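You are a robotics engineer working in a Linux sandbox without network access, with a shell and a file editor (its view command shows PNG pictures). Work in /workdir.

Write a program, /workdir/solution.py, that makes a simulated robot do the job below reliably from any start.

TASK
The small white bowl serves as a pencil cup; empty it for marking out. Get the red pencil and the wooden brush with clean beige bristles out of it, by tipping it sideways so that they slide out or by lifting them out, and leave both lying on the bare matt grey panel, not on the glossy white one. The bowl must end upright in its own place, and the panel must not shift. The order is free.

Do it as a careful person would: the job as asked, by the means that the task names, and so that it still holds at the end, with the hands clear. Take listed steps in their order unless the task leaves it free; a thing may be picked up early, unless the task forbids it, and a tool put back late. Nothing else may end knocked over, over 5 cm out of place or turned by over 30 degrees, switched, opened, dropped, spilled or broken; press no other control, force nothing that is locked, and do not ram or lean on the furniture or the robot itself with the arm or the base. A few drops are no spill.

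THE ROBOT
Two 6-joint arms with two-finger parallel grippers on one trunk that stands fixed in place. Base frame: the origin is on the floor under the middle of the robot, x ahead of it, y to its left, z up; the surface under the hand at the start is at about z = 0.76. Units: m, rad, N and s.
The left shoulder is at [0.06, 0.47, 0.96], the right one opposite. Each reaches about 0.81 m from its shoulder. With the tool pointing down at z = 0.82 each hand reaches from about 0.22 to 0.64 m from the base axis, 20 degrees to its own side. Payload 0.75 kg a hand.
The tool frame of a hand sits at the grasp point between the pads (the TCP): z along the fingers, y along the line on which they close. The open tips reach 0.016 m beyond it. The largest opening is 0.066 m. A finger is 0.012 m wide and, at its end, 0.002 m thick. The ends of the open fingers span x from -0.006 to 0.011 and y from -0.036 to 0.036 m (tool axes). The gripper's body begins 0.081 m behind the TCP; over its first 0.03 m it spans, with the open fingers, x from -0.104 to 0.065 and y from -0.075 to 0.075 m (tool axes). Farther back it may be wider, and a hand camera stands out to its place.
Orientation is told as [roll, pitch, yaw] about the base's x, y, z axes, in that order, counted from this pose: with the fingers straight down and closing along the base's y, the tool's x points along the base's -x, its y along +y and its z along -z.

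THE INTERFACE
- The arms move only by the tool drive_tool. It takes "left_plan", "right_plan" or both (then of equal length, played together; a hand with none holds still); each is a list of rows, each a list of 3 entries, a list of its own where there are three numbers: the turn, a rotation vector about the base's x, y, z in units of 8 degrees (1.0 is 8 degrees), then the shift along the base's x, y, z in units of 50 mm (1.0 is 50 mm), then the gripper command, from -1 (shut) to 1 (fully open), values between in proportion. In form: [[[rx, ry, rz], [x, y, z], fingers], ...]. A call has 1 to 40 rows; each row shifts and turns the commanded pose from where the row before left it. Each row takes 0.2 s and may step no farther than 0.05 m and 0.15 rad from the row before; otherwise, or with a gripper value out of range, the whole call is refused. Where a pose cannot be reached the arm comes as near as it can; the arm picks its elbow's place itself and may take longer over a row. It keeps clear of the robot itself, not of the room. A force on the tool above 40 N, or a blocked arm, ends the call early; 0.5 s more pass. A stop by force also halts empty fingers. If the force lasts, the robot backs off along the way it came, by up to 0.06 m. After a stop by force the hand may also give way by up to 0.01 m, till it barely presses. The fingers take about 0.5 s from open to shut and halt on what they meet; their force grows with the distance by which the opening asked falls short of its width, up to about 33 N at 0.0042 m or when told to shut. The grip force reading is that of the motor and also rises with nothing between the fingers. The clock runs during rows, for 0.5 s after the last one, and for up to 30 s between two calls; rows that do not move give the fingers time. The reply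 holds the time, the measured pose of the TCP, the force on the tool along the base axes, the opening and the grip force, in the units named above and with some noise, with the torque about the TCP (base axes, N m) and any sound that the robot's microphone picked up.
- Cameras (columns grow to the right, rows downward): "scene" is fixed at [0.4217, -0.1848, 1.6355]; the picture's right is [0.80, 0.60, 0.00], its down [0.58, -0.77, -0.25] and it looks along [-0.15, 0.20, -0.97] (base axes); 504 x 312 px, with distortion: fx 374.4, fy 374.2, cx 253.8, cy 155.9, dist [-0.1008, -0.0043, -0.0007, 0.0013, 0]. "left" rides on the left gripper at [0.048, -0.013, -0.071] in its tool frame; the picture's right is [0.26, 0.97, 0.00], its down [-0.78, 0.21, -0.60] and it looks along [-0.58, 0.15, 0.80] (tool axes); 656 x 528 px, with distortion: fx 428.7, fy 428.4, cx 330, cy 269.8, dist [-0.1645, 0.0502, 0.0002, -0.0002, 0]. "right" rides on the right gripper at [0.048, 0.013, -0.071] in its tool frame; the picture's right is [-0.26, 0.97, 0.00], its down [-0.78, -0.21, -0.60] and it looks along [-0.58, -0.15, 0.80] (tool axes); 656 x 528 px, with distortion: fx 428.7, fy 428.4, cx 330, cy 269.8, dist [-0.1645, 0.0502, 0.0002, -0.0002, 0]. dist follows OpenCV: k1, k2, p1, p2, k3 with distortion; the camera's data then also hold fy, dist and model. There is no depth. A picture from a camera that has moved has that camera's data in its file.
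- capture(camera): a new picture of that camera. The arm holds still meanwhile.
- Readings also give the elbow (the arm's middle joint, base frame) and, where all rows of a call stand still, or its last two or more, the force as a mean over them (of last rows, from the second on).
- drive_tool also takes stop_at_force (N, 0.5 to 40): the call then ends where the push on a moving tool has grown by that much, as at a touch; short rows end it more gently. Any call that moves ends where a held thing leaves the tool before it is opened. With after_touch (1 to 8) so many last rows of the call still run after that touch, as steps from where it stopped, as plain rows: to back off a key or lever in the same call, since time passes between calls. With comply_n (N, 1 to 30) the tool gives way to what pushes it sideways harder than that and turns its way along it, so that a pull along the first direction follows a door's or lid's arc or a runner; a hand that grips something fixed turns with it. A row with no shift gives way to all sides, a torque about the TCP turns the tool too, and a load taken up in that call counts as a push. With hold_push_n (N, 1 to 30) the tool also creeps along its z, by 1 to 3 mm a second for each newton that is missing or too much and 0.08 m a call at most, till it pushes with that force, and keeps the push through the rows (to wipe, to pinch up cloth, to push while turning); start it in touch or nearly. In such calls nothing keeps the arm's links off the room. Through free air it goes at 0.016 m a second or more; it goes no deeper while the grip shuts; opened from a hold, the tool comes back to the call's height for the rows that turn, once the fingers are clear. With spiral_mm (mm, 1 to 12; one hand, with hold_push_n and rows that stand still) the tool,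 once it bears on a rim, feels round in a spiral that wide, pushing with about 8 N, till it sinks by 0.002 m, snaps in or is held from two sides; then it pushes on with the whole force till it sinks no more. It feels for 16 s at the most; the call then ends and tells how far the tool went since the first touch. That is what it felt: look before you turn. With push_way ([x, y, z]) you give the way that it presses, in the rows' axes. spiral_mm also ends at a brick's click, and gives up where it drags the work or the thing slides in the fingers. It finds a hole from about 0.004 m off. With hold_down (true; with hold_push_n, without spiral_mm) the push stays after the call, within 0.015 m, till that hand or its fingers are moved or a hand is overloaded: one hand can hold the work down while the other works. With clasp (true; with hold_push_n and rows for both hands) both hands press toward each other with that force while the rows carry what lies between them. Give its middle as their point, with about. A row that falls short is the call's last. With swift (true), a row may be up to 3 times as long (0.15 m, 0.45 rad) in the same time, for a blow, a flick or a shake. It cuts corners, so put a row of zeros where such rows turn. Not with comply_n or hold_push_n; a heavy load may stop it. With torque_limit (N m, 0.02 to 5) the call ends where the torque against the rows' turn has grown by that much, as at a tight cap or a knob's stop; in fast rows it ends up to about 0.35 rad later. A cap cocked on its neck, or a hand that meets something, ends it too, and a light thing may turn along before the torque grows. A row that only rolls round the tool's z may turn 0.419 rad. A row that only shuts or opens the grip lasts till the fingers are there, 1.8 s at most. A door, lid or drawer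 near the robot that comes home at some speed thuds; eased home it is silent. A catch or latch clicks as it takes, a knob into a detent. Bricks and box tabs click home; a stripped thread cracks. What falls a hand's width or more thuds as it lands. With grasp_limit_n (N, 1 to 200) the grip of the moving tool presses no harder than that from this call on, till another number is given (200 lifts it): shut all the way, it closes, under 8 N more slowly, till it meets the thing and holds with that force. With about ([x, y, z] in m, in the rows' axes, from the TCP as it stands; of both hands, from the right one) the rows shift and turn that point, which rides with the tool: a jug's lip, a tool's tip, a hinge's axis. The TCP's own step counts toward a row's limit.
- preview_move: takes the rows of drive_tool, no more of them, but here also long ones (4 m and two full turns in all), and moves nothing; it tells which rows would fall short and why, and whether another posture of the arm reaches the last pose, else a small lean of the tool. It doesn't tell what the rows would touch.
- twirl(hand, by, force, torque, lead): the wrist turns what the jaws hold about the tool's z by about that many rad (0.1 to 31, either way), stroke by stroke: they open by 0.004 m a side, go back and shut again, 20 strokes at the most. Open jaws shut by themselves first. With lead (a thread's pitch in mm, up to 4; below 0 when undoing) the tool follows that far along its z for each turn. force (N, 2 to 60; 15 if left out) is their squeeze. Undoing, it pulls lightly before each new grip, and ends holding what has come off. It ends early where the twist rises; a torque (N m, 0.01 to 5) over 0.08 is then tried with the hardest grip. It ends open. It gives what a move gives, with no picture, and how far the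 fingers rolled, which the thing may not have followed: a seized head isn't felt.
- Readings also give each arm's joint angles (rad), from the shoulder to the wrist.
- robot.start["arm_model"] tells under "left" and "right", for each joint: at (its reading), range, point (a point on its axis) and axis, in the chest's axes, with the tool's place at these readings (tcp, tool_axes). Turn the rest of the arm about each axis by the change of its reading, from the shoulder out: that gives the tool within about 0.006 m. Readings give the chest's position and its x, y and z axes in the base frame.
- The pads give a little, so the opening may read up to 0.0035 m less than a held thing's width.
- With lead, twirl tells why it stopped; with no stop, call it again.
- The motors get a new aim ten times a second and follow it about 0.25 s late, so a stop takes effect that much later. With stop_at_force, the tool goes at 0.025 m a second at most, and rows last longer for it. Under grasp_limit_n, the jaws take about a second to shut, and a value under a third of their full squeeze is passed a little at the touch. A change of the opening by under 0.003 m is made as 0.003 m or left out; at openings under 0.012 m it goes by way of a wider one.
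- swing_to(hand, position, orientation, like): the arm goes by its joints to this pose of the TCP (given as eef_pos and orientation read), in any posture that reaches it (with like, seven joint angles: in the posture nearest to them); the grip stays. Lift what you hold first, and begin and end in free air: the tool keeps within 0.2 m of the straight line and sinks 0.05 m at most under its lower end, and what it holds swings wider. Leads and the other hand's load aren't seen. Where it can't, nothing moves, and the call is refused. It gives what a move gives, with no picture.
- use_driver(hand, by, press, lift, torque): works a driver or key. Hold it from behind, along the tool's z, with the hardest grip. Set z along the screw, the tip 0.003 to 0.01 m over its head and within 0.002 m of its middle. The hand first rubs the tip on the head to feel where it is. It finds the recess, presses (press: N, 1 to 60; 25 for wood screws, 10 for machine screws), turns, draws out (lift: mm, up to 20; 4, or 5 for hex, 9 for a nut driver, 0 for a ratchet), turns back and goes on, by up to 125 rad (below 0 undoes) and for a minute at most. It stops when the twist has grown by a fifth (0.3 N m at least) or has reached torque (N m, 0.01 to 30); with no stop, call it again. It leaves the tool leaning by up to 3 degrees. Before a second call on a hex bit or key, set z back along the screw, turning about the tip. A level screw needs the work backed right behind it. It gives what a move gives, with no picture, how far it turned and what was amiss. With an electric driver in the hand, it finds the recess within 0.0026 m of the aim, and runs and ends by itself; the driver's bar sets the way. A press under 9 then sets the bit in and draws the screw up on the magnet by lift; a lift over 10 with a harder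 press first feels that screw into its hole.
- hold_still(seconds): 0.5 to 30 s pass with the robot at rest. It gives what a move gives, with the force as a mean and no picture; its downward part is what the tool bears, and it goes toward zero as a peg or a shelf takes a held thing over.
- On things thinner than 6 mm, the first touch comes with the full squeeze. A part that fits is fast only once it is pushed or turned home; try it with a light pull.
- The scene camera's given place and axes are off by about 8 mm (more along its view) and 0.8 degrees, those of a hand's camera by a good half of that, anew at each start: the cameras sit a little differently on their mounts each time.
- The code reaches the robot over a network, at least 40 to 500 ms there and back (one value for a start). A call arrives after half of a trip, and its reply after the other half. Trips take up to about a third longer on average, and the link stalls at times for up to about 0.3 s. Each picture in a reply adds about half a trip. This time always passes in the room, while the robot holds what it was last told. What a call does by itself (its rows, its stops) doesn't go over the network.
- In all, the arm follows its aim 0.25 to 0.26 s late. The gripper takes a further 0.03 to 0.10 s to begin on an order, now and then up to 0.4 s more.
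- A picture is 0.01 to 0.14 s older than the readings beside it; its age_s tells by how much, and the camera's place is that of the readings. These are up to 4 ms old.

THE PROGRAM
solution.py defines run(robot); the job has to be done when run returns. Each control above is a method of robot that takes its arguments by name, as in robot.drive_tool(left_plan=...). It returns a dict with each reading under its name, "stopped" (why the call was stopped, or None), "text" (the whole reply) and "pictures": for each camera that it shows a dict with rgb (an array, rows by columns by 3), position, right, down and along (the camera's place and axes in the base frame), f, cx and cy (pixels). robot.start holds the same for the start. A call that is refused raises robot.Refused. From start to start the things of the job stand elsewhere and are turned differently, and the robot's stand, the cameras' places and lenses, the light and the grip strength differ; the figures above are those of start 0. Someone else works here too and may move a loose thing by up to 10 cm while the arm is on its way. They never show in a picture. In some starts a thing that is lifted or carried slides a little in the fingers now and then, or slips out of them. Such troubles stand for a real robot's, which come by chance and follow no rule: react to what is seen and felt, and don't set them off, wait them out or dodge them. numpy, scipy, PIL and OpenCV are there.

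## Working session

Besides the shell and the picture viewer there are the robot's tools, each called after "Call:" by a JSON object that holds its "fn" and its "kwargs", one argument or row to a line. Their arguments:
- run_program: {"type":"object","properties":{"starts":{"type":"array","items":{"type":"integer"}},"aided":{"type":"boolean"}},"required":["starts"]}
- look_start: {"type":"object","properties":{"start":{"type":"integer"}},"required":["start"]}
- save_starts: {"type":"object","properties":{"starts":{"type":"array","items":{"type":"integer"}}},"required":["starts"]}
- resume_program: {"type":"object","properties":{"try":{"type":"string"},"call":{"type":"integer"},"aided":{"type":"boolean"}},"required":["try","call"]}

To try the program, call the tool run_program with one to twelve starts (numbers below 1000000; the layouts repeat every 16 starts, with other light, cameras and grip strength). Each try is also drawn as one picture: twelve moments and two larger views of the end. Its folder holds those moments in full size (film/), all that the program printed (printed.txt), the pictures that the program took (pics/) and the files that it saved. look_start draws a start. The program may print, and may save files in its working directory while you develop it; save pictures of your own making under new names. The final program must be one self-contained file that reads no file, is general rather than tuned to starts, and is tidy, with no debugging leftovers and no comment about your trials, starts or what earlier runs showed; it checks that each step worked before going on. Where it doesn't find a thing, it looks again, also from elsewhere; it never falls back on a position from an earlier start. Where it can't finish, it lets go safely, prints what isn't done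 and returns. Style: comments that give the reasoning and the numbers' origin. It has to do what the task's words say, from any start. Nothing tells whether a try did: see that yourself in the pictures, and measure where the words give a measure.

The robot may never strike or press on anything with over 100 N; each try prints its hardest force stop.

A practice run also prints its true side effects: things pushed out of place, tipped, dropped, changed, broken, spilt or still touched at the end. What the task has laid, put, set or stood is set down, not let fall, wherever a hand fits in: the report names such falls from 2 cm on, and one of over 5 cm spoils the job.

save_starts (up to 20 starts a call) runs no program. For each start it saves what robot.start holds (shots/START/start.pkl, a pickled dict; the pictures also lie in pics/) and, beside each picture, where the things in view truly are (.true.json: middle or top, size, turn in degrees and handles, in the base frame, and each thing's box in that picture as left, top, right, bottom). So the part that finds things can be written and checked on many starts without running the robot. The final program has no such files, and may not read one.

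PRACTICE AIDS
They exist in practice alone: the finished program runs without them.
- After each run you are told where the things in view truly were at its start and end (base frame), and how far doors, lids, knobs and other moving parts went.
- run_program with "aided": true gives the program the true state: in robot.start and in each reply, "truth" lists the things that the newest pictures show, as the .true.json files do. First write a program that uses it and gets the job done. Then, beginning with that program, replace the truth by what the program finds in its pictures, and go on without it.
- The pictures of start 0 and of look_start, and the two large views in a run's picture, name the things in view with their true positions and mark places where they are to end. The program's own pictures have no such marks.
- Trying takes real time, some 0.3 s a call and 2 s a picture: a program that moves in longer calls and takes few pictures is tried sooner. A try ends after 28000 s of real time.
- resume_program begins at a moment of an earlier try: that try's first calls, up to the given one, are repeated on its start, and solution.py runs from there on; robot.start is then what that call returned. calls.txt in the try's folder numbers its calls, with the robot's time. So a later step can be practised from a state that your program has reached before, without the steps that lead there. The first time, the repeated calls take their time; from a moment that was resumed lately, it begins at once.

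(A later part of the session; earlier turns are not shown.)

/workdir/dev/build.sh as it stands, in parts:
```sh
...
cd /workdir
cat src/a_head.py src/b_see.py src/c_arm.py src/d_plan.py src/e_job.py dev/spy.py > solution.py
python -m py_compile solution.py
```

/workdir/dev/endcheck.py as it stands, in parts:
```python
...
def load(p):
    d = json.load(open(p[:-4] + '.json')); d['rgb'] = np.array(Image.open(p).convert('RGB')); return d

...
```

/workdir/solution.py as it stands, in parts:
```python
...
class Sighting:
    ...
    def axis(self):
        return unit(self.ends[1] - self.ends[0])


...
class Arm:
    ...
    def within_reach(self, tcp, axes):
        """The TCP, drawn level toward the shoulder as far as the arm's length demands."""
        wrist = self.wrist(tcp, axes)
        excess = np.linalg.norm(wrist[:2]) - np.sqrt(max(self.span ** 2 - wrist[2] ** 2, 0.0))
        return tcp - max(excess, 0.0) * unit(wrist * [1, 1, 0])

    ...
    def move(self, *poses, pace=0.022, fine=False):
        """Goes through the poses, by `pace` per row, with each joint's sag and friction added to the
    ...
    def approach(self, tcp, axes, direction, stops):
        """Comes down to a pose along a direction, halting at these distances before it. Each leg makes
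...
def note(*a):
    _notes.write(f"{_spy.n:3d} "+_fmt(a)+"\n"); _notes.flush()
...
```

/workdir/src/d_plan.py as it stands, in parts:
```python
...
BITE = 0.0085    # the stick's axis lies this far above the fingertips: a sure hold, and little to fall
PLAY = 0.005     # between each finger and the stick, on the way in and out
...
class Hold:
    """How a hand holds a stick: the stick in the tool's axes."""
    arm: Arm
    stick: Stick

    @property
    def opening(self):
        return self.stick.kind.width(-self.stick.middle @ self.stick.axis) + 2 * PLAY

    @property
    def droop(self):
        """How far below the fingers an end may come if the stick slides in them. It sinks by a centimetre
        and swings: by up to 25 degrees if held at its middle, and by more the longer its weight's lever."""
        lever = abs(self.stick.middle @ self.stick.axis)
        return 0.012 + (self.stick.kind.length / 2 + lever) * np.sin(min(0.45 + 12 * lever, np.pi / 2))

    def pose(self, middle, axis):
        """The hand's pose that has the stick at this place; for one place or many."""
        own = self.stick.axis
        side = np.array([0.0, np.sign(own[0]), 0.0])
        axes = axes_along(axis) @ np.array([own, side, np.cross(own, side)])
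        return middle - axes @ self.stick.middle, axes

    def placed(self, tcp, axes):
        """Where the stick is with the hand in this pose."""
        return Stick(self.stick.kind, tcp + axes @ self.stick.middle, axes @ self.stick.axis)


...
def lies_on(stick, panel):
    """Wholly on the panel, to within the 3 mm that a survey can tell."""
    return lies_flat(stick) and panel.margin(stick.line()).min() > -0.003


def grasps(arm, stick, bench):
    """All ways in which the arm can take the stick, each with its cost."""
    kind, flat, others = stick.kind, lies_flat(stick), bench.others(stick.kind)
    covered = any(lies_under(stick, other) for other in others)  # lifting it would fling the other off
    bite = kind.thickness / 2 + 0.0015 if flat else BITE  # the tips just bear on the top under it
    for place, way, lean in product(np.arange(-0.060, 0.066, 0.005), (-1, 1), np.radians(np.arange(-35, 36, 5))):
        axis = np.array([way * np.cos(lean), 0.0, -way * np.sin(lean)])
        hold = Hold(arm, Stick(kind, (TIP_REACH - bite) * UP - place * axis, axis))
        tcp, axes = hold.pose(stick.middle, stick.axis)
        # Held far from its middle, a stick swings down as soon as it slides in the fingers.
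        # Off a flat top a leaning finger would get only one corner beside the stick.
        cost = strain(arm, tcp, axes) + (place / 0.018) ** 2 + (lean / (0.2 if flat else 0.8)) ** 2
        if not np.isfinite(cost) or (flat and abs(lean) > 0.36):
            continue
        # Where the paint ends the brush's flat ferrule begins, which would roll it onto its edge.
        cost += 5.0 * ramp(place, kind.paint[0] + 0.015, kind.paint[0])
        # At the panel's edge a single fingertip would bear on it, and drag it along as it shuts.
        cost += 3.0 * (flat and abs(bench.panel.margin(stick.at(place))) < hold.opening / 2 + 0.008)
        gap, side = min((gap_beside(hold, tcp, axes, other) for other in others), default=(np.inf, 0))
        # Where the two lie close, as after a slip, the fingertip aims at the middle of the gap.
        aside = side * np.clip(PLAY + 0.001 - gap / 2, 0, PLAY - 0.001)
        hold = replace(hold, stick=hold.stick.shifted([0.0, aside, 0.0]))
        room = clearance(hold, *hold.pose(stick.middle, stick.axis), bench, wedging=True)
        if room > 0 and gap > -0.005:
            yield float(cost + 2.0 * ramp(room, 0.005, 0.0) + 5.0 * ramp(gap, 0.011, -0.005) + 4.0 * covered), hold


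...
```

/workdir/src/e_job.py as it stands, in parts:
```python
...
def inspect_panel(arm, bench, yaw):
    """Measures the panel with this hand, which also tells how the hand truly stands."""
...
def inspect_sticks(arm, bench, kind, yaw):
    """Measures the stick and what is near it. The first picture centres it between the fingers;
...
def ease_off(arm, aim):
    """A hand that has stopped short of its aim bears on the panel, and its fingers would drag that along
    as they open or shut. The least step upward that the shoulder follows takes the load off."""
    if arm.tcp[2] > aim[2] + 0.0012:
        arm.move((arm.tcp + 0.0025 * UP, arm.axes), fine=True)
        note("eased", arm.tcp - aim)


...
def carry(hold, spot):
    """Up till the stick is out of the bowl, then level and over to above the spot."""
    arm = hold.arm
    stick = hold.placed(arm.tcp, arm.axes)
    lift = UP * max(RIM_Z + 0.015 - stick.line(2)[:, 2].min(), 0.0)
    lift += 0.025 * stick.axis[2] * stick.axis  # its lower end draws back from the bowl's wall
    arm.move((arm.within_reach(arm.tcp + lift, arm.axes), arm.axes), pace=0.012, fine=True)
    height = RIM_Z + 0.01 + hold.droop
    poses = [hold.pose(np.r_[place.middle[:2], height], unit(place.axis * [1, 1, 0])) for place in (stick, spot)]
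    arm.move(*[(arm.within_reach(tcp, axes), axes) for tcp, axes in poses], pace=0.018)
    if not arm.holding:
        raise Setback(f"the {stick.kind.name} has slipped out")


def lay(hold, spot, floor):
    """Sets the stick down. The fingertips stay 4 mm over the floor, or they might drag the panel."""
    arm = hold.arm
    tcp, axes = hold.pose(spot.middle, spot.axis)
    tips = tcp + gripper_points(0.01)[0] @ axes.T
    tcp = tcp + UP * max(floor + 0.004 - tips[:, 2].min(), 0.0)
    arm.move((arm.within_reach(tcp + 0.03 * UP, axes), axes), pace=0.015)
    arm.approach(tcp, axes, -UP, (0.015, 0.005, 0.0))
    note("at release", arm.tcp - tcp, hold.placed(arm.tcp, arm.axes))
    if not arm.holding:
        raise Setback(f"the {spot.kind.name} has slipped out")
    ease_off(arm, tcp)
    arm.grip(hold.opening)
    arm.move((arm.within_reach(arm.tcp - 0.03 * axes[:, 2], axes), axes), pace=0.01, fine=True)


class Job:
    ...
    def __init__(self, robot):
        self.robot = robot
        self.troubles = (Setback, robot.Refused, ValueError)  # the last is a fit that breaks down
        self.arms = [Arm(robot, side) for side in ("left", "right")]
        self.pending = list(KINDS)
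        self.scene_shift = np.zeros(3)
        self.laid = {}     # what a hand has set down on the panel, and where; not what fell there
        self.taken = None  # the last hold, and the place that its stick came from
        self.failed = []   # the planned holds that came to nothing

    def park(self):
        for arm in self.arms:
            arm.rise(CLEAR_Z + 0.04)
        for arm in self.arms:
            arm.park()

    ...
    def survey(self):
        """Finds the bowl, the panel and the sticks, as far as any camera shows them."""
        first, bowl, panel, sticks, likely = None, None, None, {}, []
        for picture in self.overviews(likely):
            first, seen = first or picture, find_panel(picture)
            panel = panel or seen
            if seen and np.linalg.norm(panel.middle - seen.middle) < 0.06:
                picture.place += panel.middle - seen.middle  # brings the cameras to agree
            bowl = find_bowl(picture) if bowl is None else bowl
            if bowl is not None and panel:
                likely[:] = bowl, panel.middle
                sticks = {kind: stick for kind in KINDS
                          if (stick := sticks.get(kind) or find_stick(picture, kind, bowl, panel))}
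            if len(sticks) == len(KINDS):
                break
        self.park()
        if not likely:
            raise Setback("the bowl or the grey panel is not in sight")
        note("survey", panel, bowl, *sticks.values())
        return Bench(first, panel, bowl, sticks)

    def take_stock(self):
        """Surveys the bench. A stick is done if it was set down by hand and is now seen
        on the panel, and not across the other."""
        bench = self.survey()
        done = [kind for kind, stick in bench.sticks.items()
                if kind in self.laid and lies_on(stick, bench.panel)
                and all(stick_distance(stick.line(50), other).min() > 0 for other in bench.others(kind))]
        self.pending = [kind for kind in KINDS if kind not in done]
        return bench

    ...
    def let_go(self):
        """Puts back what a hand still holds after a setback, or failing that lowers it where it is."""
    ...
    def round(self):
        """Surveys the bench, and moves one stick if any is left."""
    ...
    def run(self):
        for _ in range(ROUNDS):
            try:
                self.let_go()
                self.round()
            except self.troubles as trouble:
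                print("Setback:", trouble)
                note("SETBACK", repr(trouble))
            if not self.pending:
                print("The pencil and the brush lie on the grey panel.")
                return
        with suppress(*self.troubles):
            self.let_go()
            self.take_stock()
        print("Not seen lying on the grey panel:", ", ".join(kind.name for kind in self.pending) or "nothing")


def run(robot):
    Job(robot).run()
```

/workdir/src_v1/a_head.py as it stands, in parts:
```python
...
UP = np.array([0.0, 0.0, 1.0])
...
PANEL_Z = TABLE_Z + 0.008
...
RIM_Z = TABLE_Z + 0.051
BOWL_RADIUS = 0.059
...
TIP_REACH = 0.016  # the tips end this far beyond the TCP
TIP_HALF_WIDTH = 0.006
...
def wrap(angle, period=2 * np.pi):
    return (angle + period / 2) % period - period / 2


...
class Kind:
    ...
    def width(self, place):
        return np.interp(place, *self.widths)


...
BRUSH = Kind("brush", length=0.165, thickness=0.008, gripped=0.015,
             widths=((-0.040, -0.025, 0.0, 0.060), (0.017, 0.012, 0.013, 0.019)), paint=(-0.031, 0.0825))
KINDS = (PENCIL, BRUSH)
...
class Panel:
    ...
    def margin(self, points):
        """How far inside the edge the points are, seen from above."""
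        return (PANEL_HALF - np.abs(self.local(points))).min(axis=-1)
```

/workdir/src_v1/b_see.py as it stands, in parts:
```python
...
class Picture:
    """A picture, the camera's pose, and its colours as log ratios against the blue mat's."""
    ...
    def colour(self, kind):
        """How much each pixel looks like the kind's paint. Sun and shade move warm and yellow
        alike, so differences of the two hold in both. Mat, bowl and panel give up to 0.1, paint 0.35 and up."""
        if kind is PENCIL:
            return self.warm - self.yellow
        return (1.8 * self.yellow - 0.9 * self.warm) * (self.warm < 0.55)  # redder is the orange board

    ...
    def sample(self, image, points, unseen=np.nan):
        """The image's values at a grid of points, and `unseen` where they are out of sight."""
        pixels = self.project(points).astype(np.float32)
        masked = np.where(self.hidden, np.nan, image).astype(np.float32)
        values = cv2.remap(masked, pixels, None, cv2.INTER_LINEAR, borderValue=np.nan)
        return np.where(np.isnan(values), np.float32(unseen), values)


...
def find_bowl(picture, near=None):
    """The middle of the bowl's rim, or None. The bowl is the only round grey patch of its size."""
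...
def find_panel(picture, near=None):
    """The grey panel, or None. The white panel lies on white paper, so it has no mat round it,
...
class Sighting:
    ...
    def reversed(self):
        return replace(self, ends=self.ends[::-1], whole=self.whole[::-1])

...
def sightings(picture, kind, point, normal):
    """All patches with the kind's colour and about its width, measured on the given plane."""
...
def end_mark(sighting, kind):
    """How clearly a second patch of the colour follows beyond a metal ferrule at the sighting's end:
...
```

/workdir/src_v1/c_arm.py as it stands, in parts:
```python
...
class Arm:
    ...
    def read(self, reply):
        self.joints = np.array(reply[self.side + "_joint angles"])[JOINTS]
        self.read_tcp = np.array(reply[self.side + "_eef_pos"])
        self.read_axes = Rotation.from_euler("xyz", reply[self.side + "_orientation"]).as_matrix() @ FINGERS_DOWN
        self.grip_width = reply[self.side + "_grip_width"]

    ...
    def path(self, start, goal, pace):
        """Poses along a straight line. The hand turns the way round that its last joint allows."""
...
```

View /workdir/view/t.png

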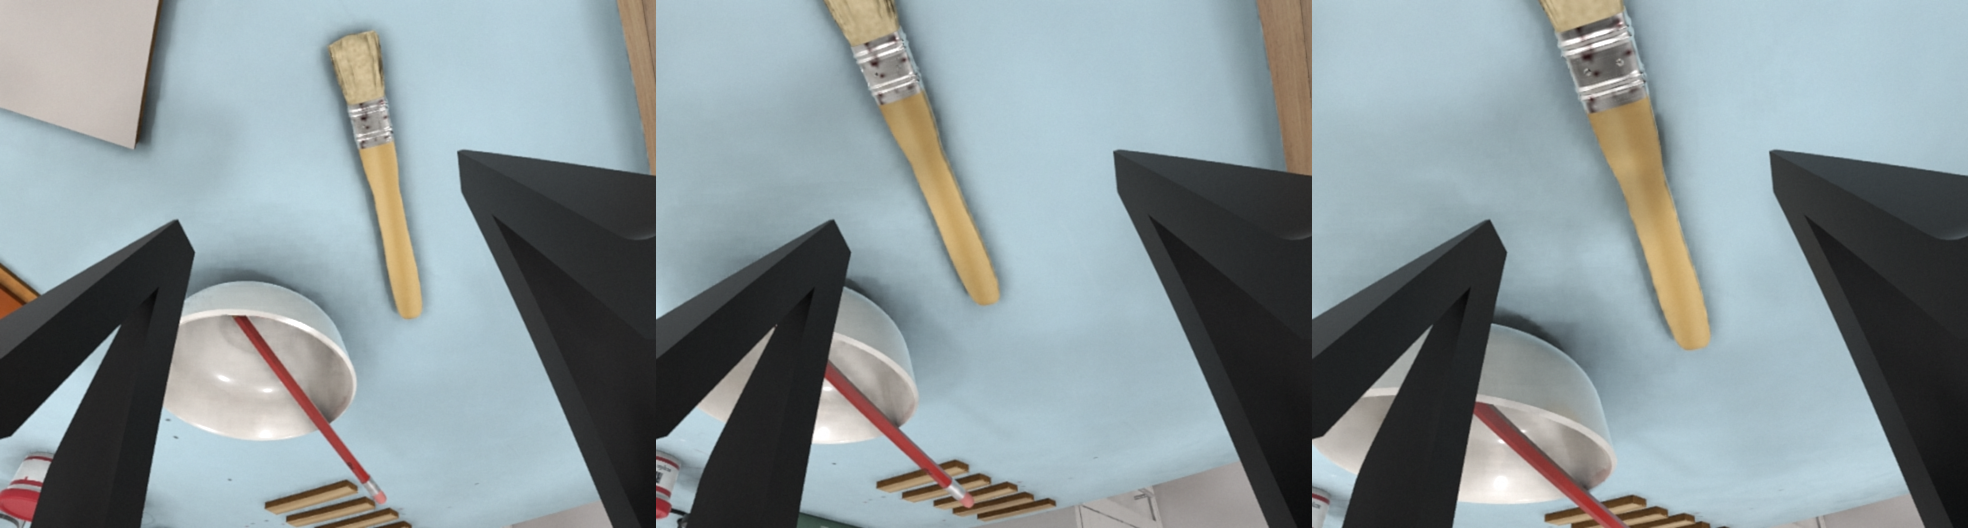

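```bash
cd /workdir && cat > dev/t_neck.py <<'E'
import sys,pickle
exec(''.join(open(f'src/{n}.py').read() for n in ('a_head','b_see','c_arm','d_plan')))
np.set_printoptions(precision=1,suppress=True,linewidth=220)
places=np.arange(-0.030,0.081,0.005)
print(places*1e3)
for run,calls,side in (('027_start999999',(59,61,63,65,67),'right'),('027_start999999',(79,81,83,85,87),'left'),('027_start4',(59,61,63,65,67),'left')):
    start,log=pickle.load(open(f'runs/{run}/log.pkl','rb'))
    for i in calls:
        if log[i-1][0]!='capture': continue
        P=Picture(log[i-1][2]['pictures'][side])
        ss=[s for s in sightings(P,BRUSH,0.764*UP,UP) if 0.09<s.length<0.15 and all(s.whole)]
        if not ss: continue
        s=max(ss,key=lambda s:max(end_mark(e,BRUSH) for e in (s,s.reversed())))
        if end_mark(s,BRUSH)>end_mark(s.reversed(),BRUSH): s=s.reversed()
        sc=s.length/np.ptp(BRUSH.paint); ac=np.arange(-0.015,0.015,0.0001); side_=np.cross(UP,s.axis)
        pts=s.ends[0]+((places-BRUSH.paint[0])*sc)[:,None,None]*s.axis+ac[None,:,None]*side_
        c=P.sample(P.colour(BRUSH),pts,0.0)
        print(i,round(sc,2),((c>0.5*np.percentile(c,90)).sum(1)*0.1/sc))
E
python dev/t_neck.py; grep -h -B4 "grip 0.01" runs/027*/notes.txt | grep -E "grip 0.01" | wc -l; python - <<'E'
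import glob,re
for f in sorted(glob.glob('/workdir/runs/027*/notes.txt')):
    s=None
    for l in open(f):
        m=re.search(r'plan \[(\w+) .* s=(-?\d+) way=(-?\d) lean=(-?\d+)',l)
        if m: s=m.groups()
        m=re.search(r'grip (0.01\d+)',l)
        if m: print(f[14:-10],s,m.group(1))
E
```

```text
[-30. -25. -20. -15. -10.  -5.   0.   5.  10.  15.  20.  25.  30.  35.  40.  45.  50.  55.  60.  65.  70.  75.  80.]
59 1.01 [15.7 15.9 15.5 14.6 13.2 12.9 13.  13.3 13.2 13.1 13.6 14.1 14.5 15.1 15.5 15.9 16.1 16.1 15.7 15.5 15.  13.8 10.5]
61 1.02 [16.5 16.4 16.1 14.8 13.7 13.2 13.9 13.8 13.9 14.2 14.3 14.6 14.9 15.7 16.1 16.4 16.6 16.5 16.2 15.9 15.5 14.2 10.7]
63 1.0 [15.8 15.6 15.3 14.3 13.  12.5 12.7 13.  13.  13.1 13.3 13.7 14.1 14.8 15.2 15.6 15.7 15.6 15.6 15.2 14.9 13.6 10.4]
65 1.01 [16.2 16.  15.6 14.8 13.4 12.8 13.5 13.7 13.8 13.7 14.1 14.6 14.9 15.7 16.1 16.3 16.5 16.3 16.1 15.9 15.1 13.9 10.5]
67 1.0 [15.9 15.7 15.4 14.6 13.2 12.6 12.9 13.2 13.3 13.3 13.6 14.  14.5 15.1 15.4 15.8 16.  15.9 15.7 15.3 14.8 13.6 10.5]
79 1.09 [15.1 15.7 15.3 14.7 13.5 12.5 12.5 12.9 12.7 13.2 13.1 13.4 13.9 14.4 14.9 15.3 15.3 15.4 15.3 14.8 14.5 13.8 10.3]
81 1.1 [14.7 15.5 15.3 14.5 13.2 12.2 12.6 12.8 12.9 12.8 12.9 13.2 13.7 14.2 14.6 15.1 15.1 15.1 14.9 14.8 14.3 13.5 10.1]
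83 1.09 [15.4 15.9 15.7 15.1 14.  13.  13.  13.4 13.2 13.2 13.4 14.1 14.4 14.7 15.3 15.7 16.  15.9 15.7 15.5 15.  14.3 10.7]
59 1.1 [15.2 15.5 15.2 14.4 13.3 12.7 12.8 13.  13.1 13.2 13.4 13.6 14.4 15.2 15.4 15.6 15.7 15.9 15.7 15.6 15.1 14.4 10.4]
61 1.12 [14.5 15.5 15.2 14.8 13.3 12.6 12.5 13.4 13.1 12.8 13.5 13.5 14.2 14.8 15.2 15.8 15.5 15.9 15.4 15.2 15.  13.9 10.1]
63 1.11 [14.6 16.2 15.5 15.3 14.1 13.5 13.1 13.6 13.7 13.8 13.7 14.1 14.6 15.2 15.4 15.9 16.2 16.2 16.1 15.9 15.4 14.8 10.8]
19
027_start0 ('left', '-11', '1', '-35') 0.0150
027_start10 ('left', '-3', '1', '-15') 0.0133
027_start10 ('right', '-0', '-1', '0') 0.0130
027_start12 ('left', '-6', '1', '-30') 0.0138
027_start16 ('left', '-11', '1', '-35') 0.0148
027_start18 ('right', '-12', '-1', '15') 0.0135
027_start2 ('right', '-17', '-1', '15') 0.0129
027_start4 ('left', '-4', '1', '-5') 0.0133
027_start4 ('left', '-0', '1', '-0') 0.0129
027_start4 ('right', '-5', '1', '-0') 0.0131
027_start4 ('right', '15', '1', '-0') 0.0129
027_start56 ('left', '-8', '1', '-15') 0.0135
027_start56 ('left', '-7', '-1', '-20') 0.0140
027_start6 ('right', '-22', '-1', '15') 0.0150
027_start69 ('left', '-6', '1', '-35') 0.0131
027_start7 ('left', '-7', '1', '-25') 0.0140
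027_start999999 ('left', '-9', '1', '-5') 0.0136
027_start999999 ('left', '-0', '1', '-0') 0.0128
027_start999999 ('right', '-0', '-1', '0') 0.0128
```

```bash
cd /workdir && cat > dev/t_share.py <<'E'
import sys,pickle,glob,os
exec(''.join(open(f'src/{n}.py').read() for n in ('a_head','b_see')))
from multiprocessing import Pool
def job(r):
    out=[]
    start,log=pickle.load(open(r+'/log.pkl','rb'))
    for i,(name,k,rep) in enumerate(log):
        if name=='capture' and k['camera']=='scene':
            P=Picture(rep['pictures']['scene']); pan=find_panel(P); bowl=find_bowl(P)
            if pan is None or bowl is None: continue
            for kind in KINDS:
                best=None
                for z in (RIM_Z,PANEL_Z):
                    for s in sightings(P,kind,z*UP,UP):
                        ib=np.linalg.norm((np.linspace(*s.ends,9)-bowl)[:,:2],axis=1).min()<BOWL_RADIUS-0.01
                        op=pan.margin(s.ends.mean(0))>0; sh=s.length/np.ptp(kind.paint)
                        if ib==(z==RIM_Z) and (ib or op) and (best is None or sh>best[1]): best=('bowl' if ib else 'panel',sh)
                if best: out.append((kind.name,best[0],best[1],r,i+1))
    return out
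rs=[r for p in sys.argv[1:] for r in glob.glob(f'runs/{p}*') if os.path.exists(r+'/log.pkl')]
with Pool(os.cpu_count()) as p: R=sum(p.map(job,rs),[])
for k in ('pencil','brush'):
    for w in ('bowl','panel'):
        v=sorted((x[2],x[3][5:],x[4]) for x in R if x[:2]==(k,w))
        print(k,w,len(v),np.round(np.percentile([a[0] for a in v],[5,25,50,95,100]),2),[(round(a,2),b,c) for a,b,c in v[:7]])
E
nproc; time python dev/t_share.py 01 026 027
```

```text
2
pencil bowl 166 [0.9  0.94 0.99 1.05 1.09] [(np.float64(0.57), '013_start0', 43), (np.float64(0.57), '013_start0', 31), (np.float64(0.57), '013_start0', 37), (np.float64(0.64), '015_start3', 31), (np.float64(0.87), '026_start7', 192), (np.float64(0.9), '011_start3', 5), (np.float64(0.9), '015_start3', 5)]
pencil panel 155 [0.96 0.99 1.   1.01 1.02] [(np.float64(0.52), '026_start12', 38), (np.float64(0.54), '026_start12', 84), (np.float64(0.55), '027_start12', 70), (np.float64(0.55), '027_start12', 38), (np.float64(0.66), '017_start6', 59), (np.float64(0.68), '018_start14', 82), (np.float64(0.93), '019_start1', 38)]
brush bowl 141 [0.93 0.97 1.   1.1  1.13] [(np.float64(0.77), '016_start14', 31), (np.float64(0.82), '014_start14', 31), (np.float64(0.82), '015_start14', 31), (np.float64(0.84), '016_start14', 59), (np.float64(0.84), '015_start14', 59), (np.float64(0.91), '012_start9', 58), (np.float64(0.91), '012_start9', 29)]
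brush panel 146 [0.98 0.99 1.01 1.03 1.05] [(np.float64(0.96), '027_start4', 174), (np.float64(0.96), '027_start4', 143), (np.float64(0.96), '027_start4', 205), (np.float64(0.98), '019_start4', 32), (np.float64(0.98), '010_start4', 36), (np.float64(0.98), '012_start4', 95), (np.float64(0.98), '026_start56', 140)]
real	2m23.442s
user	4m37.330s
sys	0m4.676s
```

```bash
cd /workdir && python - <<'E'
def sub(p, a, b):
    s=open(p).read(); assert s.count(a)==1, (p,a,s.count(a)); open(p,'w').write(s.replace(a,b))
sub('src/a_head.py','widths=((-0.040, -0.025, 0.0, 0.060), (0.017, 0.012, 0.013, 0.019))','widths=((-0.025, -0.005, 0.010, 0.050), (0.017, 0.013, 0.013, 0.017))')
sub('src/d_plan.py','''    @property
    def opening(self):
        return self.stick.kind.width(-self.stick.middle @ self.stick.axis) + 2 * PLAY

    @property
    def droop(self):
        """How far below the fingers an end may come if the stick slides in them. It sinks by a centimetre
        and swings: by up to 25 degrees if held at its middle, and by more the longer its weight's lever."""
        lever = abs(self.stick.middle @ self.stick.axis)
        return 0.012 + (self.stick.kind.length / 2 + lever) * np.sin(min(0.45 + 12 * lever, np.pi / 2))
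''','''    @property
    def place(self):
        """Where along the stick the fingertips are."""
        return ((TIP_REACH - BITE) * UP - self.stick.middle) @ self.stick.axis

    @property
    def opening(self):
        return self.stick.kind.width(self.place + np.array([-1, 1]) * TIP_HALF_WIDTH).max() + 2 * PLAY

    @property
    def swing(self):
        """If the stick slides in the fingers, its longer part swings down: that part's length, and the angle to
        allow for. This grows with the weight's lever, from 25 degrees at the middle to plumb at 4 cm off it."""
        return self.stick.kind.length / 2 + abs(self.place), min(0.45 + (self.place / 0.038) ** 2, np.pi / 2)
''')
sub('src/e_job.py','''    """Up till the stick is out of the bowl, then level and over to above the spot."""''',
'''    """Up till the stick is out of the bowl, then level and over to above the spot. It goes so high that the
    stick clears the rim by a centimetre even if it swings in the fingers and sinks by as much again.
    An end that hung into the bowl would drag that along unfelt."""''')
sub('src/e_job.py','''    height = RIM_Z + 0.01 + hold.droop
''','''    length, angle = hold.swing
    height = RIM_Z + 0.02 + length * np.sin(angle)
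''')
sub('src/e_job.py','''    arm.move((arm.within_reach(tcp + 0.03 * UP, axes), axes), pace=0.015)
    arm.approach(tcp, axes, -UP''','''    # The hand comes down on an arc about the longer end's place. If the stick has swung, that end
    # lands first and stays put while the stick turns level, so it does not shove the panel.
    (length, angle), toward = hold.swing, -np.sign(hold.place) * spot.axis
    arc = [tcp + length * (np.sin(a) * UP + (1 - np.cos(a)) * toward) for a in np.arange(0.3, angle + 0.15, 0.3)]
    arm.move(*[(arm.within_reach(point, axes), axes) for point in arc[::-1]], pace=0.015)
    arm.approach(tcp, axes, -UP''')
sub('src/e_job.py','aim[2] + 0.0012','aim[2] + 0.0008')
sub('src/e_job.py','''        self.failed = []   # the planned holds that came to nothing
''','''        self.failed = []   # the planned holds that came to nothing
        self.places = []   # of the bowl and the panel, at each survey
''')
sub('src/e_job.py','''        note("survey", panel, bowl, *sticks.values())
''','''        note("survey", panel, bowl, *sticks.values())
        self.places.append(np.array([bowl, panel.middle]) - self.scene_shift)
''')
sub('src/e_job.py','''    def take_stock(self):
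        """Surveys the bench. A stick is done if it was set down by hand and is now seen
        on the panel, and not across the other."""
        bench = self.survey()
''','''    def second_look(self, bench, kind):
        """The bench with a stick on the panel measured from close by, if the nearer hand can do that."""
        arm = min(self.arms, key=lambda arm: np.linalg.norm(bench.panel.middle - arm.shoulder))
        yaw = wrap(np.arctan2(*bench.sticks[kind].axis[1::-1]), np.pi)
        with suppress(Setback):
            bench, _ = inspect_sticks(arm, inspect_panel(arm, bench, yaw), kind, yaw)
        note("second look", bench.panel, bench.sticks[kind])
        self.park()
        return bench

    def take_stock(self):
        """Surveys the bench. A stick is done if it was set down by hand and is now seen
        on the panel, and not across the other."""
        bench = self.survey()
        for kind, stick in bench.sticks.items():
            # Glare can hide half of the paint from afar, and then a stick only seems to jut over the edge.
            if kind in self.laid and bench.panel.margin(stick.middle) > 0 and not lies_on(stick, bench.panel):
                bench = self.second_look(bench, kind)
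''')
sub('src/e_job.py','''            if not self.pending:
                print("The pencil and the brush lie on the grey panel.")
                return
        with suppress(*self.troubles):
            self.let_go()
            self.take_stock()
        print("Not seen lying on the grey panel:", ", ".join(kind.name for kind in self.pending) or "nothing")
''','''            if not self.pending:
                break
        else:
            with suppress(*self.troubles):
                self.let_go()
                self.take_stock()
        self.report()

    def report(self):
        for kind in KINDS:
            print(f"The {kind.name} {'is NOT seen lying' if kind in self.pending else 'lies'} on the grey panel.")
        if self.places:
            for name, shift in zip(("bowl", "panel"), np.linalg.norm(self.places[-1] - self.places[0], axis=1)):
                if shift > 0.012:  # two surveys of a thing at rest differ by less than half of that
                    print(f"The {name} is NOT in its place, but {shift:.2f} m from it.")
''')
E
python dev/t_plan.py 0 2>/dev/null
# a test build that forces off-centre holds, to try the swing handling
dev/build.sh && sed -i 's|(place / 0.018) \*\* 2|(place / 0.06) ** 2|' solution.py && grep -c "place / 0.06" solution.py
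```

```text
 0 | bru l mat c=3.4 p=-10 w1 y0 ln 15/5 m-125 1s | bru r panel c=0.0 p=-0 w-1 y0 ln 0/0 m18 2s | pen l mat c=3.5 p=-15 w1 y0 ln 15/5 m-127 1s | pen r panel c=0.2 p=-0 w-1 y0 ln 0/0 m15 1s
 1 | pen r panel c=1.5 p=-15 w-1 y-0 ln 20/0 m15 1s | bru r panel c=1.5 p=-15 w-1 y0 ln 25/5 m18 1s
 2 | pen r panel c=2.2 p=-15 w-1 y-0 ln 30/10 m15 1s | bru r panel c=4.3 p=-20 w-1 y0 ln 35/15 m18 0s
 3 | pen r panel c=1.5 p=-15 w-1 y-0 ln 20/0 m15 1s | bru r panel c=1.5 p=-15 w-1 y0 ln 25/5 m18 1s
 4 | bru l mat c=5.8 p=-10 w1 y0 ln 15/5 m-103 2s | bru r panel c=0.4 p=-0 w-1 y0 ln 5/5 m18 2s | pen l mat c=7.0 p=-15 w1 y0 ln 15/5 m-245 1s | pen r panel c=0.8 p=0 w1 y0 ln 5/5 m15 1s
 5 | bru l panel c=4.7 p=-15 w1 y-0 ln 15/35 m18 1s | pen l mat c=4.9 p=-15 w1 y0 ln 15/5 m-127 1s | pen r panel c=0.4 p=-0 w-1 y0 ln 0/0 m15 1s
 6 | pen r panel c=2.5 p=-15 w-1 y-0 ln 35/15 m15 1s | bru r panel c=4.3 p=-20 w-1 y0 ln 35/15 m16 1s
 7 | pen r panel c=2.5 p=-15 w-1 y-0 ln 35/15 m15 1s | bru l panel c=1.9 p=-15 w1 y0 ln 5/25 m16 0s
 8 | bru l panel c=2.2 p=-15 w1 y-0 ln 5/15 m16 1s | pen l panel c=3.4 p=-20 w1 y0 ln 10/30 m15 1s
 9 | bru l panel c=1.6 p=-15 w1 y-0 ln 0/20 m18 1s | pen l panel c=1.5 p=-15 w1 y0 ln 5/15 m15 1s
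10 | pen r panel c=2.5 p=-15 w-1 y-0 ln 35/15 m15 1s | bru l mat c=3.6 p=-10 w1 y0 ln 10/10 m-186 1s | bru r panel c=0.1 p=-0 w-1 y0 ln 0/0 m18 1s
11 | pen r panel c=1.5 p=-15 w-1 y-0 ln 20/0 m15 1s | bru r panel c=1.5 p=-15 w-1 y0 ln 25/5 m18 1s
12 | pen r panel c=2.5 p=-15 w-1 y-0 ln 35/15 m15 1s | bru l panel c=2.8 p=-10 w1 y0 ln 5/25 m13 0s
13 | pen r panel c=1.5 p=-15 w-1 y-0 ln 20/nan m15 1s | bru r panel c=1.5 p=-15 w-1 y0 ln 25/5 m18 1s
14 | pen r panel c=1.5 p=-15 w-1 y-0 ln 20/nan m15 1s | bru r panel c=1.5 p=-15 w-1 y0 ln 25/5 m18 1s
15 | bru l mat c=3.4 p=-10 w1 y0 ln 10/10 m-159 1s | bru r panel c=0.1 p=-0 w-1 y0 ln 0/nan m18 2s | pen l mat c=3.5 p=-15 w1 y0 ln 10/10 m-165 1s | pen r panel c=0.3 p=-0 w-1 y0 ln 0/nan m15 1s
1
```

Call:
{"fn": "run_program", "kwargs": {
  "starts": [69,56,7,999999,16,12],
  "aided": true
}}

```text
start 69: the program ran to its end; ended at 139 s after 63 calls; force stops 0; side effects: none; picture: runs/028_start69/film.png
truly, at the start (base frame, m): pencil middle [0.485, 0.199, 0.81], turned -90.0 degrees; bare panel top [0.419, -0.128, 0.768], turned -111.0 degrees; paint brush middle [0.51, 0.199, 0.809], turned -93.0 degrees; small bowl middle [0.5, 0.16, 0.786], turned -90.0 degrees; bare panel middle [0.419, -0.128, 0.764], turned -109.0 degrees; unpainted slat middle [0.63, 0.4, 0.764], turned -89.0 degrees; unpainted slat middle [0.636, 0.448, 0.764], turned -90.0 degrees; glue brush middle [0.59, -0.363, 0.764], turned 38.0 degrees
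truly, at the end (base frame, m): pencil middle [0.428, -0.109, 0.772], turned -43.0 degrees; bare panel top [0.419, -0.128, 0.768], turned -112.0 degrees; paint brush middle [0.413, -0.151, 0.772], turned -44.0 degrees; veined round pebble middle [0.541, -0.49, 0.767], turned 66.0 degrees; small long pebble middle [0.55, -0.478, 0.766], turned -166.0 degrees; round pebble middle [0.55, -0.506, 0.769], turned -29.0 degrees; speckled round pebble middle [0.55, -0.523, 0.767], turned -142.0 degrees; chipped pebble middle [0.556, -0.49, 0.768], turned 111.0 degrees; small veined round pebble middle [0.549, -0.537, 0.767], turned -80.0 degrees; speckled round pebble middle [0.55, -0.555, 0.767], turned 147.0 degrees; small veined angular pebble middle [0.565, -0.48, 0.767], turned 22.0 degrees; round pebble middle [0.545, -0.574, 0.77], turned 125.0 degrees; speckled long pebble middle [0.562, -0.529, 0.766], turned 34.0 degrees; veined angular pebble middle [0.569, -0.514, 0.767], turned 40.0 degrees; speckled round pebble middle [0.565, -0.544, 0.77], turned -163.0 degrees; large angular pebble middle [0.579, -0.491, 0.771], turned -136.0 degrees
The pencil lies on the grey panel.
The brush lies on the grey panel.

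start 56: the program ran to its end; ended at 103 s after 65 calls; force stops 0; side effects: none; picture: runs/028_start56/film.png
truly, at the start (base frame, m): pencil middle [0.435, 0.149, 0.81], turned -90.0 degrees; bare panel top [0.352, -0.099, 0.768], turned 150.0 degrees; paint brush middle [0.46, 0.149, 0.809], turned -93.0 degrees; bare panel middle [0.352, -0.099, 0.764], turned 152.0 degrees; small bowl middle [0.45, 0.11, 0.786], turned -90.0 degrees; unpainted slat middle [0.58, 0.35, 0.764], turned -89.0 degrees; unpainted slat middle [0.586, 0.398, 0.764], turned -90.0 degrees; unpainted slat middle [0.58, 0.446, 0.764], turned -87.0 degrees; painted board middle [0.655, -0.064, 0.764], turned -91.0 degrees; red-streaked slat middle [0.682, -0.072, 0.772], turned -92.0 degrees; pink-and-green slat middle [0.682, -0.038, 0.772], turned -90.0 degrees; blue-dabbed slat middle [0.681, -0.105, 0.772], turned -91.0 degrees; red-tipped slat middle [0.677, -0.132, 0.772], turned -92.0 degrees; unpainted slat middle [0.586, 0.494, 0.764], turned -90.0 degrees; red-blotched slat middle [0.682, -0.009, 0.772], turned -88.0 degrees; paper sheet middle [0.65, -0.25, 0.76], its own corners [[0.502, -0.145, 0.76], [0.502, -0.355, 0.761], [0.798, -0.355, 0.761], [0.799, -0.145, 0.76]], 100% lying open
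truly, at the end (base frame, m): pencil middle [0.329, -0.083, 0.772], turned -97.0 degrees; bare panel top [0.352, -0.099, 0.768], turned 151.0 degrees; paint brush middle [0.374, -0.114, 0.772], turned -96.0 degrees; veined round pebble middle [0.491, -0.54, 0.767], turned 66.0 degrees; small long pebble middle [0.5, -0.528, 0.766], turned -166.0 degrees; round pebble middle [0.5, -0.556, 0.769], turned -29.0 degrees; chipped pebble middle [0.506, -0.54, 0.768], turned 111.0 degrees; small veined angular pebble middle [0.515, -0.53, 0.767], turned 22.0 degrees; speckled round pebble middle [0.5, -0.573, 0.767], turned -142.0 degrees; small veined round pebble middle [0.499, -0.587, 0.767], turned -80.0 degrees; large angular pebble middle [0.529, -0.541, 0.771], turned -136.0 degrees; veined angular pebble middle [0.519, -0.564, 0.767], turned 40.0 degrees; speckled long pebble middle [0.512, -0.579, 0.766], turned 34.0 degrees; speckled round pebble middle [0.5, -0.605, 0.767], turned 147.0 degrees; speckled round pebble middle [0.515, -0.594, 0.77], turned -163.0 degrees; round pebble middle [0.495, -0.624, 0.77], turned 125.0 degrees
The pencil lies on the grey panel.
The brush lies on the grey panel.

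start 7: the program ran to its end; ended at 159 s after 87 calls; force stops 0; side effects: none; picture: runs/028_start7/film.png
truly, at the start (base frame, m): pencil middle [0.435, 0.099, 0.81], turned -90.0 degrees; bare panel top [0.321, -0.14, 0.768], turned 166.0 degrees; paint brush middle [0.46, 0.099, 0.809], turned -93.0 degrees; small bowl middle [0.45, 0.06, 0.786], turned -90.0 degrees; bare panel middle [0.321, -0.14, 0.764], turned 168.0 degrees; unpainted slat middle [0.58, 0.3, 0.764], turned -89.0 degrees; unpainted slat middle [0.586, 0.348, 0.764], turned -90.0 degrees; unpainted slat middle [0.58, 0.396, 0.764], turned -87.0 degrees; painted board middle [0.655, -0.114, 0.764], turned -91.0 degrees; red-tipped slat middle [0.677, -0.182, 0.772], turned -92.0 degrees; blue-dabbed slat middle [0.681, -0.155, 0.772], turned -91.0 degrees; paper sheet middle [0.65, -0.3, 0.76], its own corners [[0.501, -0.195, 0.76], [0.501, -0.405, 0.761], [0.798, -0.405, 0.761], [0.798, -0.195, 0.76]], 100% lying open; glued panel middle [0.657, -0.293, 0.764], turned -88.0 degrees; red-streaked slat middle [0.682, -0.122, 0.772], turned -92.0 degrees; unpainted slat middle [0.586, 0.444, 0.764], turned -90.0 degrees; red-blotched slat middle [0.682, -0.059, 0.772], turned -88.0 degrees
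truly, at the end (base frame, m): pencil middle [0.344, -0.146, 0.772], turned -80.0 degrees; bare panel top [0.321, -0.14, 0.768], turned 166.0 degrees; paint brush middle [0.294, -0.134, 0.772], turned -82.0 degrees; veined round pebble middle [0.491, -0.59, 0.767], turned 66.0 degrees; chipped pebble middle [0.506, -0.59, 0.768], turned 111.0 degrees; round pebble middle [0.5, -0.606, 0.769], turned -29.0 degrees; small veined angular pebble middle [0.515, -0.58, 0.767], turned 22.0 degrees; glue brush middle [0.54, -0.463, 0.764], turned 38.0 degrees; speckled round pebble middle [0.499, -0.623, 0.767], turned -142.0 degrees; large angular pebble middle [0.529, -0.591, 0.771], turned -136.0 degrees; veined angular pebble middle [0.518, -0.614, 0.767], turned 40.0 degrees; small veined round pebble middle [0.499, -0.637, 0.767], turned -80.0 degrees; speckled long pebble middle [0.512, -0.629, 0.766], turned 34.0 degrees; speckled round pebble middle [0.515, -0.644, 0.77], turned -163.0 degrees; long pebble middle [0.552, -0.58, 0.767], turned 14.0 degrees; angular pebble middle [0.537, -0.615, 0.769], turned -60.0 degrees
Setback: the left arm stopped: stopped in row 7 (left hand): the held thing left the tool; the commanded pose is now the measured one
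The pencil lies on the grey panel.
The brush lies on the grey panel.

start 999999: the program ran to its end; ended at 113 s after 64 calls; force stops 0; side effects: none; picture: runs/028_start999999/film.png
truly, at the start (base frame, m): pencil middle [0.435, 0.149, 0.81], turned -90.0 degrees; bare panel top [0.415, -0.138, 0.768], turned 33.0 degrees; paint brush middle [0.46, 0.149, 0.809], turned -93.0 degrees; bare panel middle [0.415, -0.138, 0.764], turned 35.0 degrees; small bowl middle [0.45, 0.11, 0.786], turned -90.0 degrees; unpainted slat middle [0.58, 0.35, 0.764], turned -89.0 degrees; unpainted slat middle [0.586, 0.398, 0.764], turned -90.0 degrees; painted board middle [0.655, -0.064, 0.764], turned -91.0 degrees; red-tipped slat middle [0.677, -0.132, 0.772], turned -92.0 degrees; unpainted slat middle [0.58, 0.446, 0.764], turned -87.0 degrees; paper sheet middle [0.65, -0.25, 0.76], its own corners [[0.501, -0.145, 0.76], [0.501, -0.355, 0.761], [0.798, -0.355, 0.761], [0.798, -0.145, 0.76]], 100% lying open; glued panel middle [0.657, -0.243, 0.764], turned -88.0 degrees; blue-dabbed slat middle [0.681, -0.105, 0.772], turned -91.0 degrees; red-streaked slat middle [0.682, -0.072, 0.772], turned -92.0 degrees; pink-and-green slat middle [0.682, -0.039, 0.772], turned -90.0 degrees; glue brush middle [0.54, -0.413, 0.764], turned 38.0 degrees
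truly, at the end (base frame, m): pencil middle [0.435, -0.117, 0.772], turned -76.0 degrees; bare panel top [0.415, -0.138, 0.768], turned 33.0 degrees; paint brush middle [0.398, -0.154, 0.772], turned -70.0 degrees; veined round pebble middle [0.491, -0.54, 0.767], turned 66.0 degrees; small long pebble middle [0.5, -0.528, 0.766], turned -166.0 degrees; round pebble middle [0.5, -0.556, 0.769], turned -29.0 degrees; chipped pebble middle [0.506, -0.54, 0.768], turned 111.0 degrees; small veined angular pebble middle [0.515, -0.53, 0.767], turned 22.0 degrees; speckled round pebble middle [0.499, -0.573, 0.767], turned -142.0 degrees; small veined round pebble middle [0.499, -0.587, 0.767], turned -80.0 degrees; large angular pebble middle [0.529, -0.541, 0.771], turned -136.0 degrees; veined angular pebble middle [0.518, -0.564, 0.767], turned 40.0 degrees; speckled long pebble middle [0.512, -0.579, 0.766], turned 34.0 degrees; speckled round pebble middle [0.5, -0.605, 0.767], turned 147.0 degrees; speckled round pebble middle [0.515, -0.594, 0.77], turned -163.0 degrees; round pebble middle [0.495, -0.624, 0.77], turned 125.0 degrees
The pencil lies on the grey panel.
The brush lies on the grey panel.

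start 16: the program ran to its end; ended at 119 s after 64 calls; force stops 0; side effects: none; picture: runs/028_start16/film.png
truly, at the start (base frame, m): pencil middle [0.435, 0.149, 0.81], turned -90.0 degrees; bare panel top [0.348, -0.121, 0.768], turned -72.0 degrees; paint brush middle [0.46, 0.149, 0.809], turned -93.0 degrees; bare panel middle [0.348, -0.121, 0.764], turned -70.0 degrees; small bowl middle [0.45, 0.11, 0.786], turned -90.0 degrees; painted board middle [0.655, -0.064, 0.764], turned -91.0 degrees; red-streaked slat middle [0.682, -0.072, 0.772], turned -92.0 degrees; pink-and-green slat middle [0.682, -0.039, 0.772], turned -90.0 degrees; blue-dabbed slat middle [0.681, -0.105, 0.772], turned -91.0 degrees; red-tipped slat middle [0.677, -0.132, 0.772], turned -92.0 degrees; red-blotched slat middle [0.682, -0.009, 0.772], turned -88.0 degrees; unpainted slat middle [0.58, 0.35, 0.764], turned -89.0 degrees; paper sheet middle [0.65, -0.25, 0.76], its own corners [[0.501, -0.145, 0.76], [0.501, -0.355, 0.761], [0.798, -0.355, 0.761], [0.798, -0.145, 0.76]], 100% lying open; glued panel middle [0.657, -0.243, 0.764], turned -88.0 degrees; unpainted slat middle [0.586, 0.398, 0.764], turned -90.0 degrees
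truly, at the end (base frame, m): pencil middle [0.337, -0.134, 0.772], turned -15.0 degrees; bare panel top [0.348, -0.121, 0.768], turned -72.0 degrees; paint brush middle [0.335, -0.093, 0.772], turned -8.0 degrees; veined round pebble middle [0.491, -0.54, 0.767], turned 66.0 degrees; small long pebble middle [0.5, -0.528, 0.766], turned -166.0 degrees; round pebble middle [0.5, -0.556, 0.769], turned -29.0 degrees; chipped pebble middle [0.506, -0.54, 0.768], turned 111.0 degrees; small veined angular pebble middle [0.515, -0.53, 0.767], turned 22.0 degrees; speckled round pebble middle [0.499, -0.573, 0.767], turned -142.0 degrees; small veined round pebble middle [0.499, -0.587, 0.767], turned -80.0 degrees; large angular pebble middle [0.529, -0.541, 0.771], turned -136.0 degrees; veined angular pebble middle [0.518, -0.564, 0.767], turned 40.0 degrees; speckled long pebble middle [0.512, -0.579, 0.766], turned 34.0 degrees; speckled round pebble middle [0.5, -0.605, 0.767], turned 147.0 degrees; speckled round pebble middle [0.515, -0.594, 0.77], turned -163.0 degrees; round pebble middle [0.495, -0.624, 0.77], turned 125.0 degrees
The pencil lies on the grey panel.
The brush lies on the grey panel.

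start 12: the program ran to its end; ended at 134 s after 87 calls; force stops 0; side effects: none; picture: runs/028_start12/film.png
truly, at the start (base frame, m): pencil middle [0.435, 0.099, 0.81], turned -90.0 degrees; bare panel top [0.389, -0.119, 0.768], turned -6.0 degrees; paint brush middle [0.46, 0.099, 0.809], turned -93.0 degrees; bare panel middle [0.389, -0.119, 0.764], turned -4.0 degrees; small bowl middle [0.45, 0.06, 0.786], turned -90.0 degrees; unpainted slat middle [0.58, 0.3, 0.764], turned -89.0 degrees; unpainted slat middle [0.586, 0.348, 0.764], turned -90.0 degrees; unpainted slat middle [0.58, 0.396, 0.764], turned -87.0 degrees; unpainted slat middle [0.586, 0.444, 0.764], turned -90.0 degrees; unpainted slat middle [0.58, 0.492, 0.764], turned -91.0 degrees; painted board middle [0.655, -0.114, 0.764], turned -91.0 degrees; pink-and-green slat middle [0.682, -0.088, 0.772], turned -90.0 degrees; red-streaked slat middle [0.682, -0.122, 0.772], turned -92.0 degrees; red-blotched slat middle [0.682, -0.059, 0.772], turned -88.0 degrees; blue-dabbed slat middle [0.681, -0.155, 0.772], turned -91.0 degrees; red-tipped slat middle [0.677, -0.182, 0.772], turned -92.0 degrees
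truly, at the end (base frame, m): pencil middle [0.416, -0.117, 0.772], turned -115.0 degrees; bare panel top [0.389, -0.119, 0.768], turned -6.0 degrees; paint brush middle [0.341, -0.115, 0.772], turned -94.0 degrees; veined round pebble middle [0.491, -0.59, 0.767], turned 66.0 degrees; chipped pebble middle [0.506, -0.59, 0.768], turned 111.0 degrees; round pebble middle [0.5, -0.606, 0.769], turned -29.0 degrees; small veined angular pebble middle [0.515, -0.58, 0.767], turned 22.0 degrees; glue brush middle [0.54, -0.463, 0.764], turned 38.0 degrees; speckled round pebble middle [0.5, -0.623, 0.767], turned -142.0 degrees; large angular pebble middle [0.529, -0.591, 0.771], turned -136.0 degrees; veined angular pebble middle [0.519, -0.614, 0.767], turned 40.0 degrees; small veined round pebble middle [0.499, -0.637, 0.767], turned -80.0 degrees; speckled long pebble middle [0.512, -0.629, 0.766], turned 34.0 degrees; long pebble middle [0.552, -0.58, 0.767], turned 14.0 degrees; speckled round pebble middle [0.5, -0.655, 0.767], turned 147.0 degrees; angular pebble middle [0.537, -0.615, 0.769], turned -60.0 degrees
The pencil lies on the grey panel.
The brush lies on the grey panel.
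```

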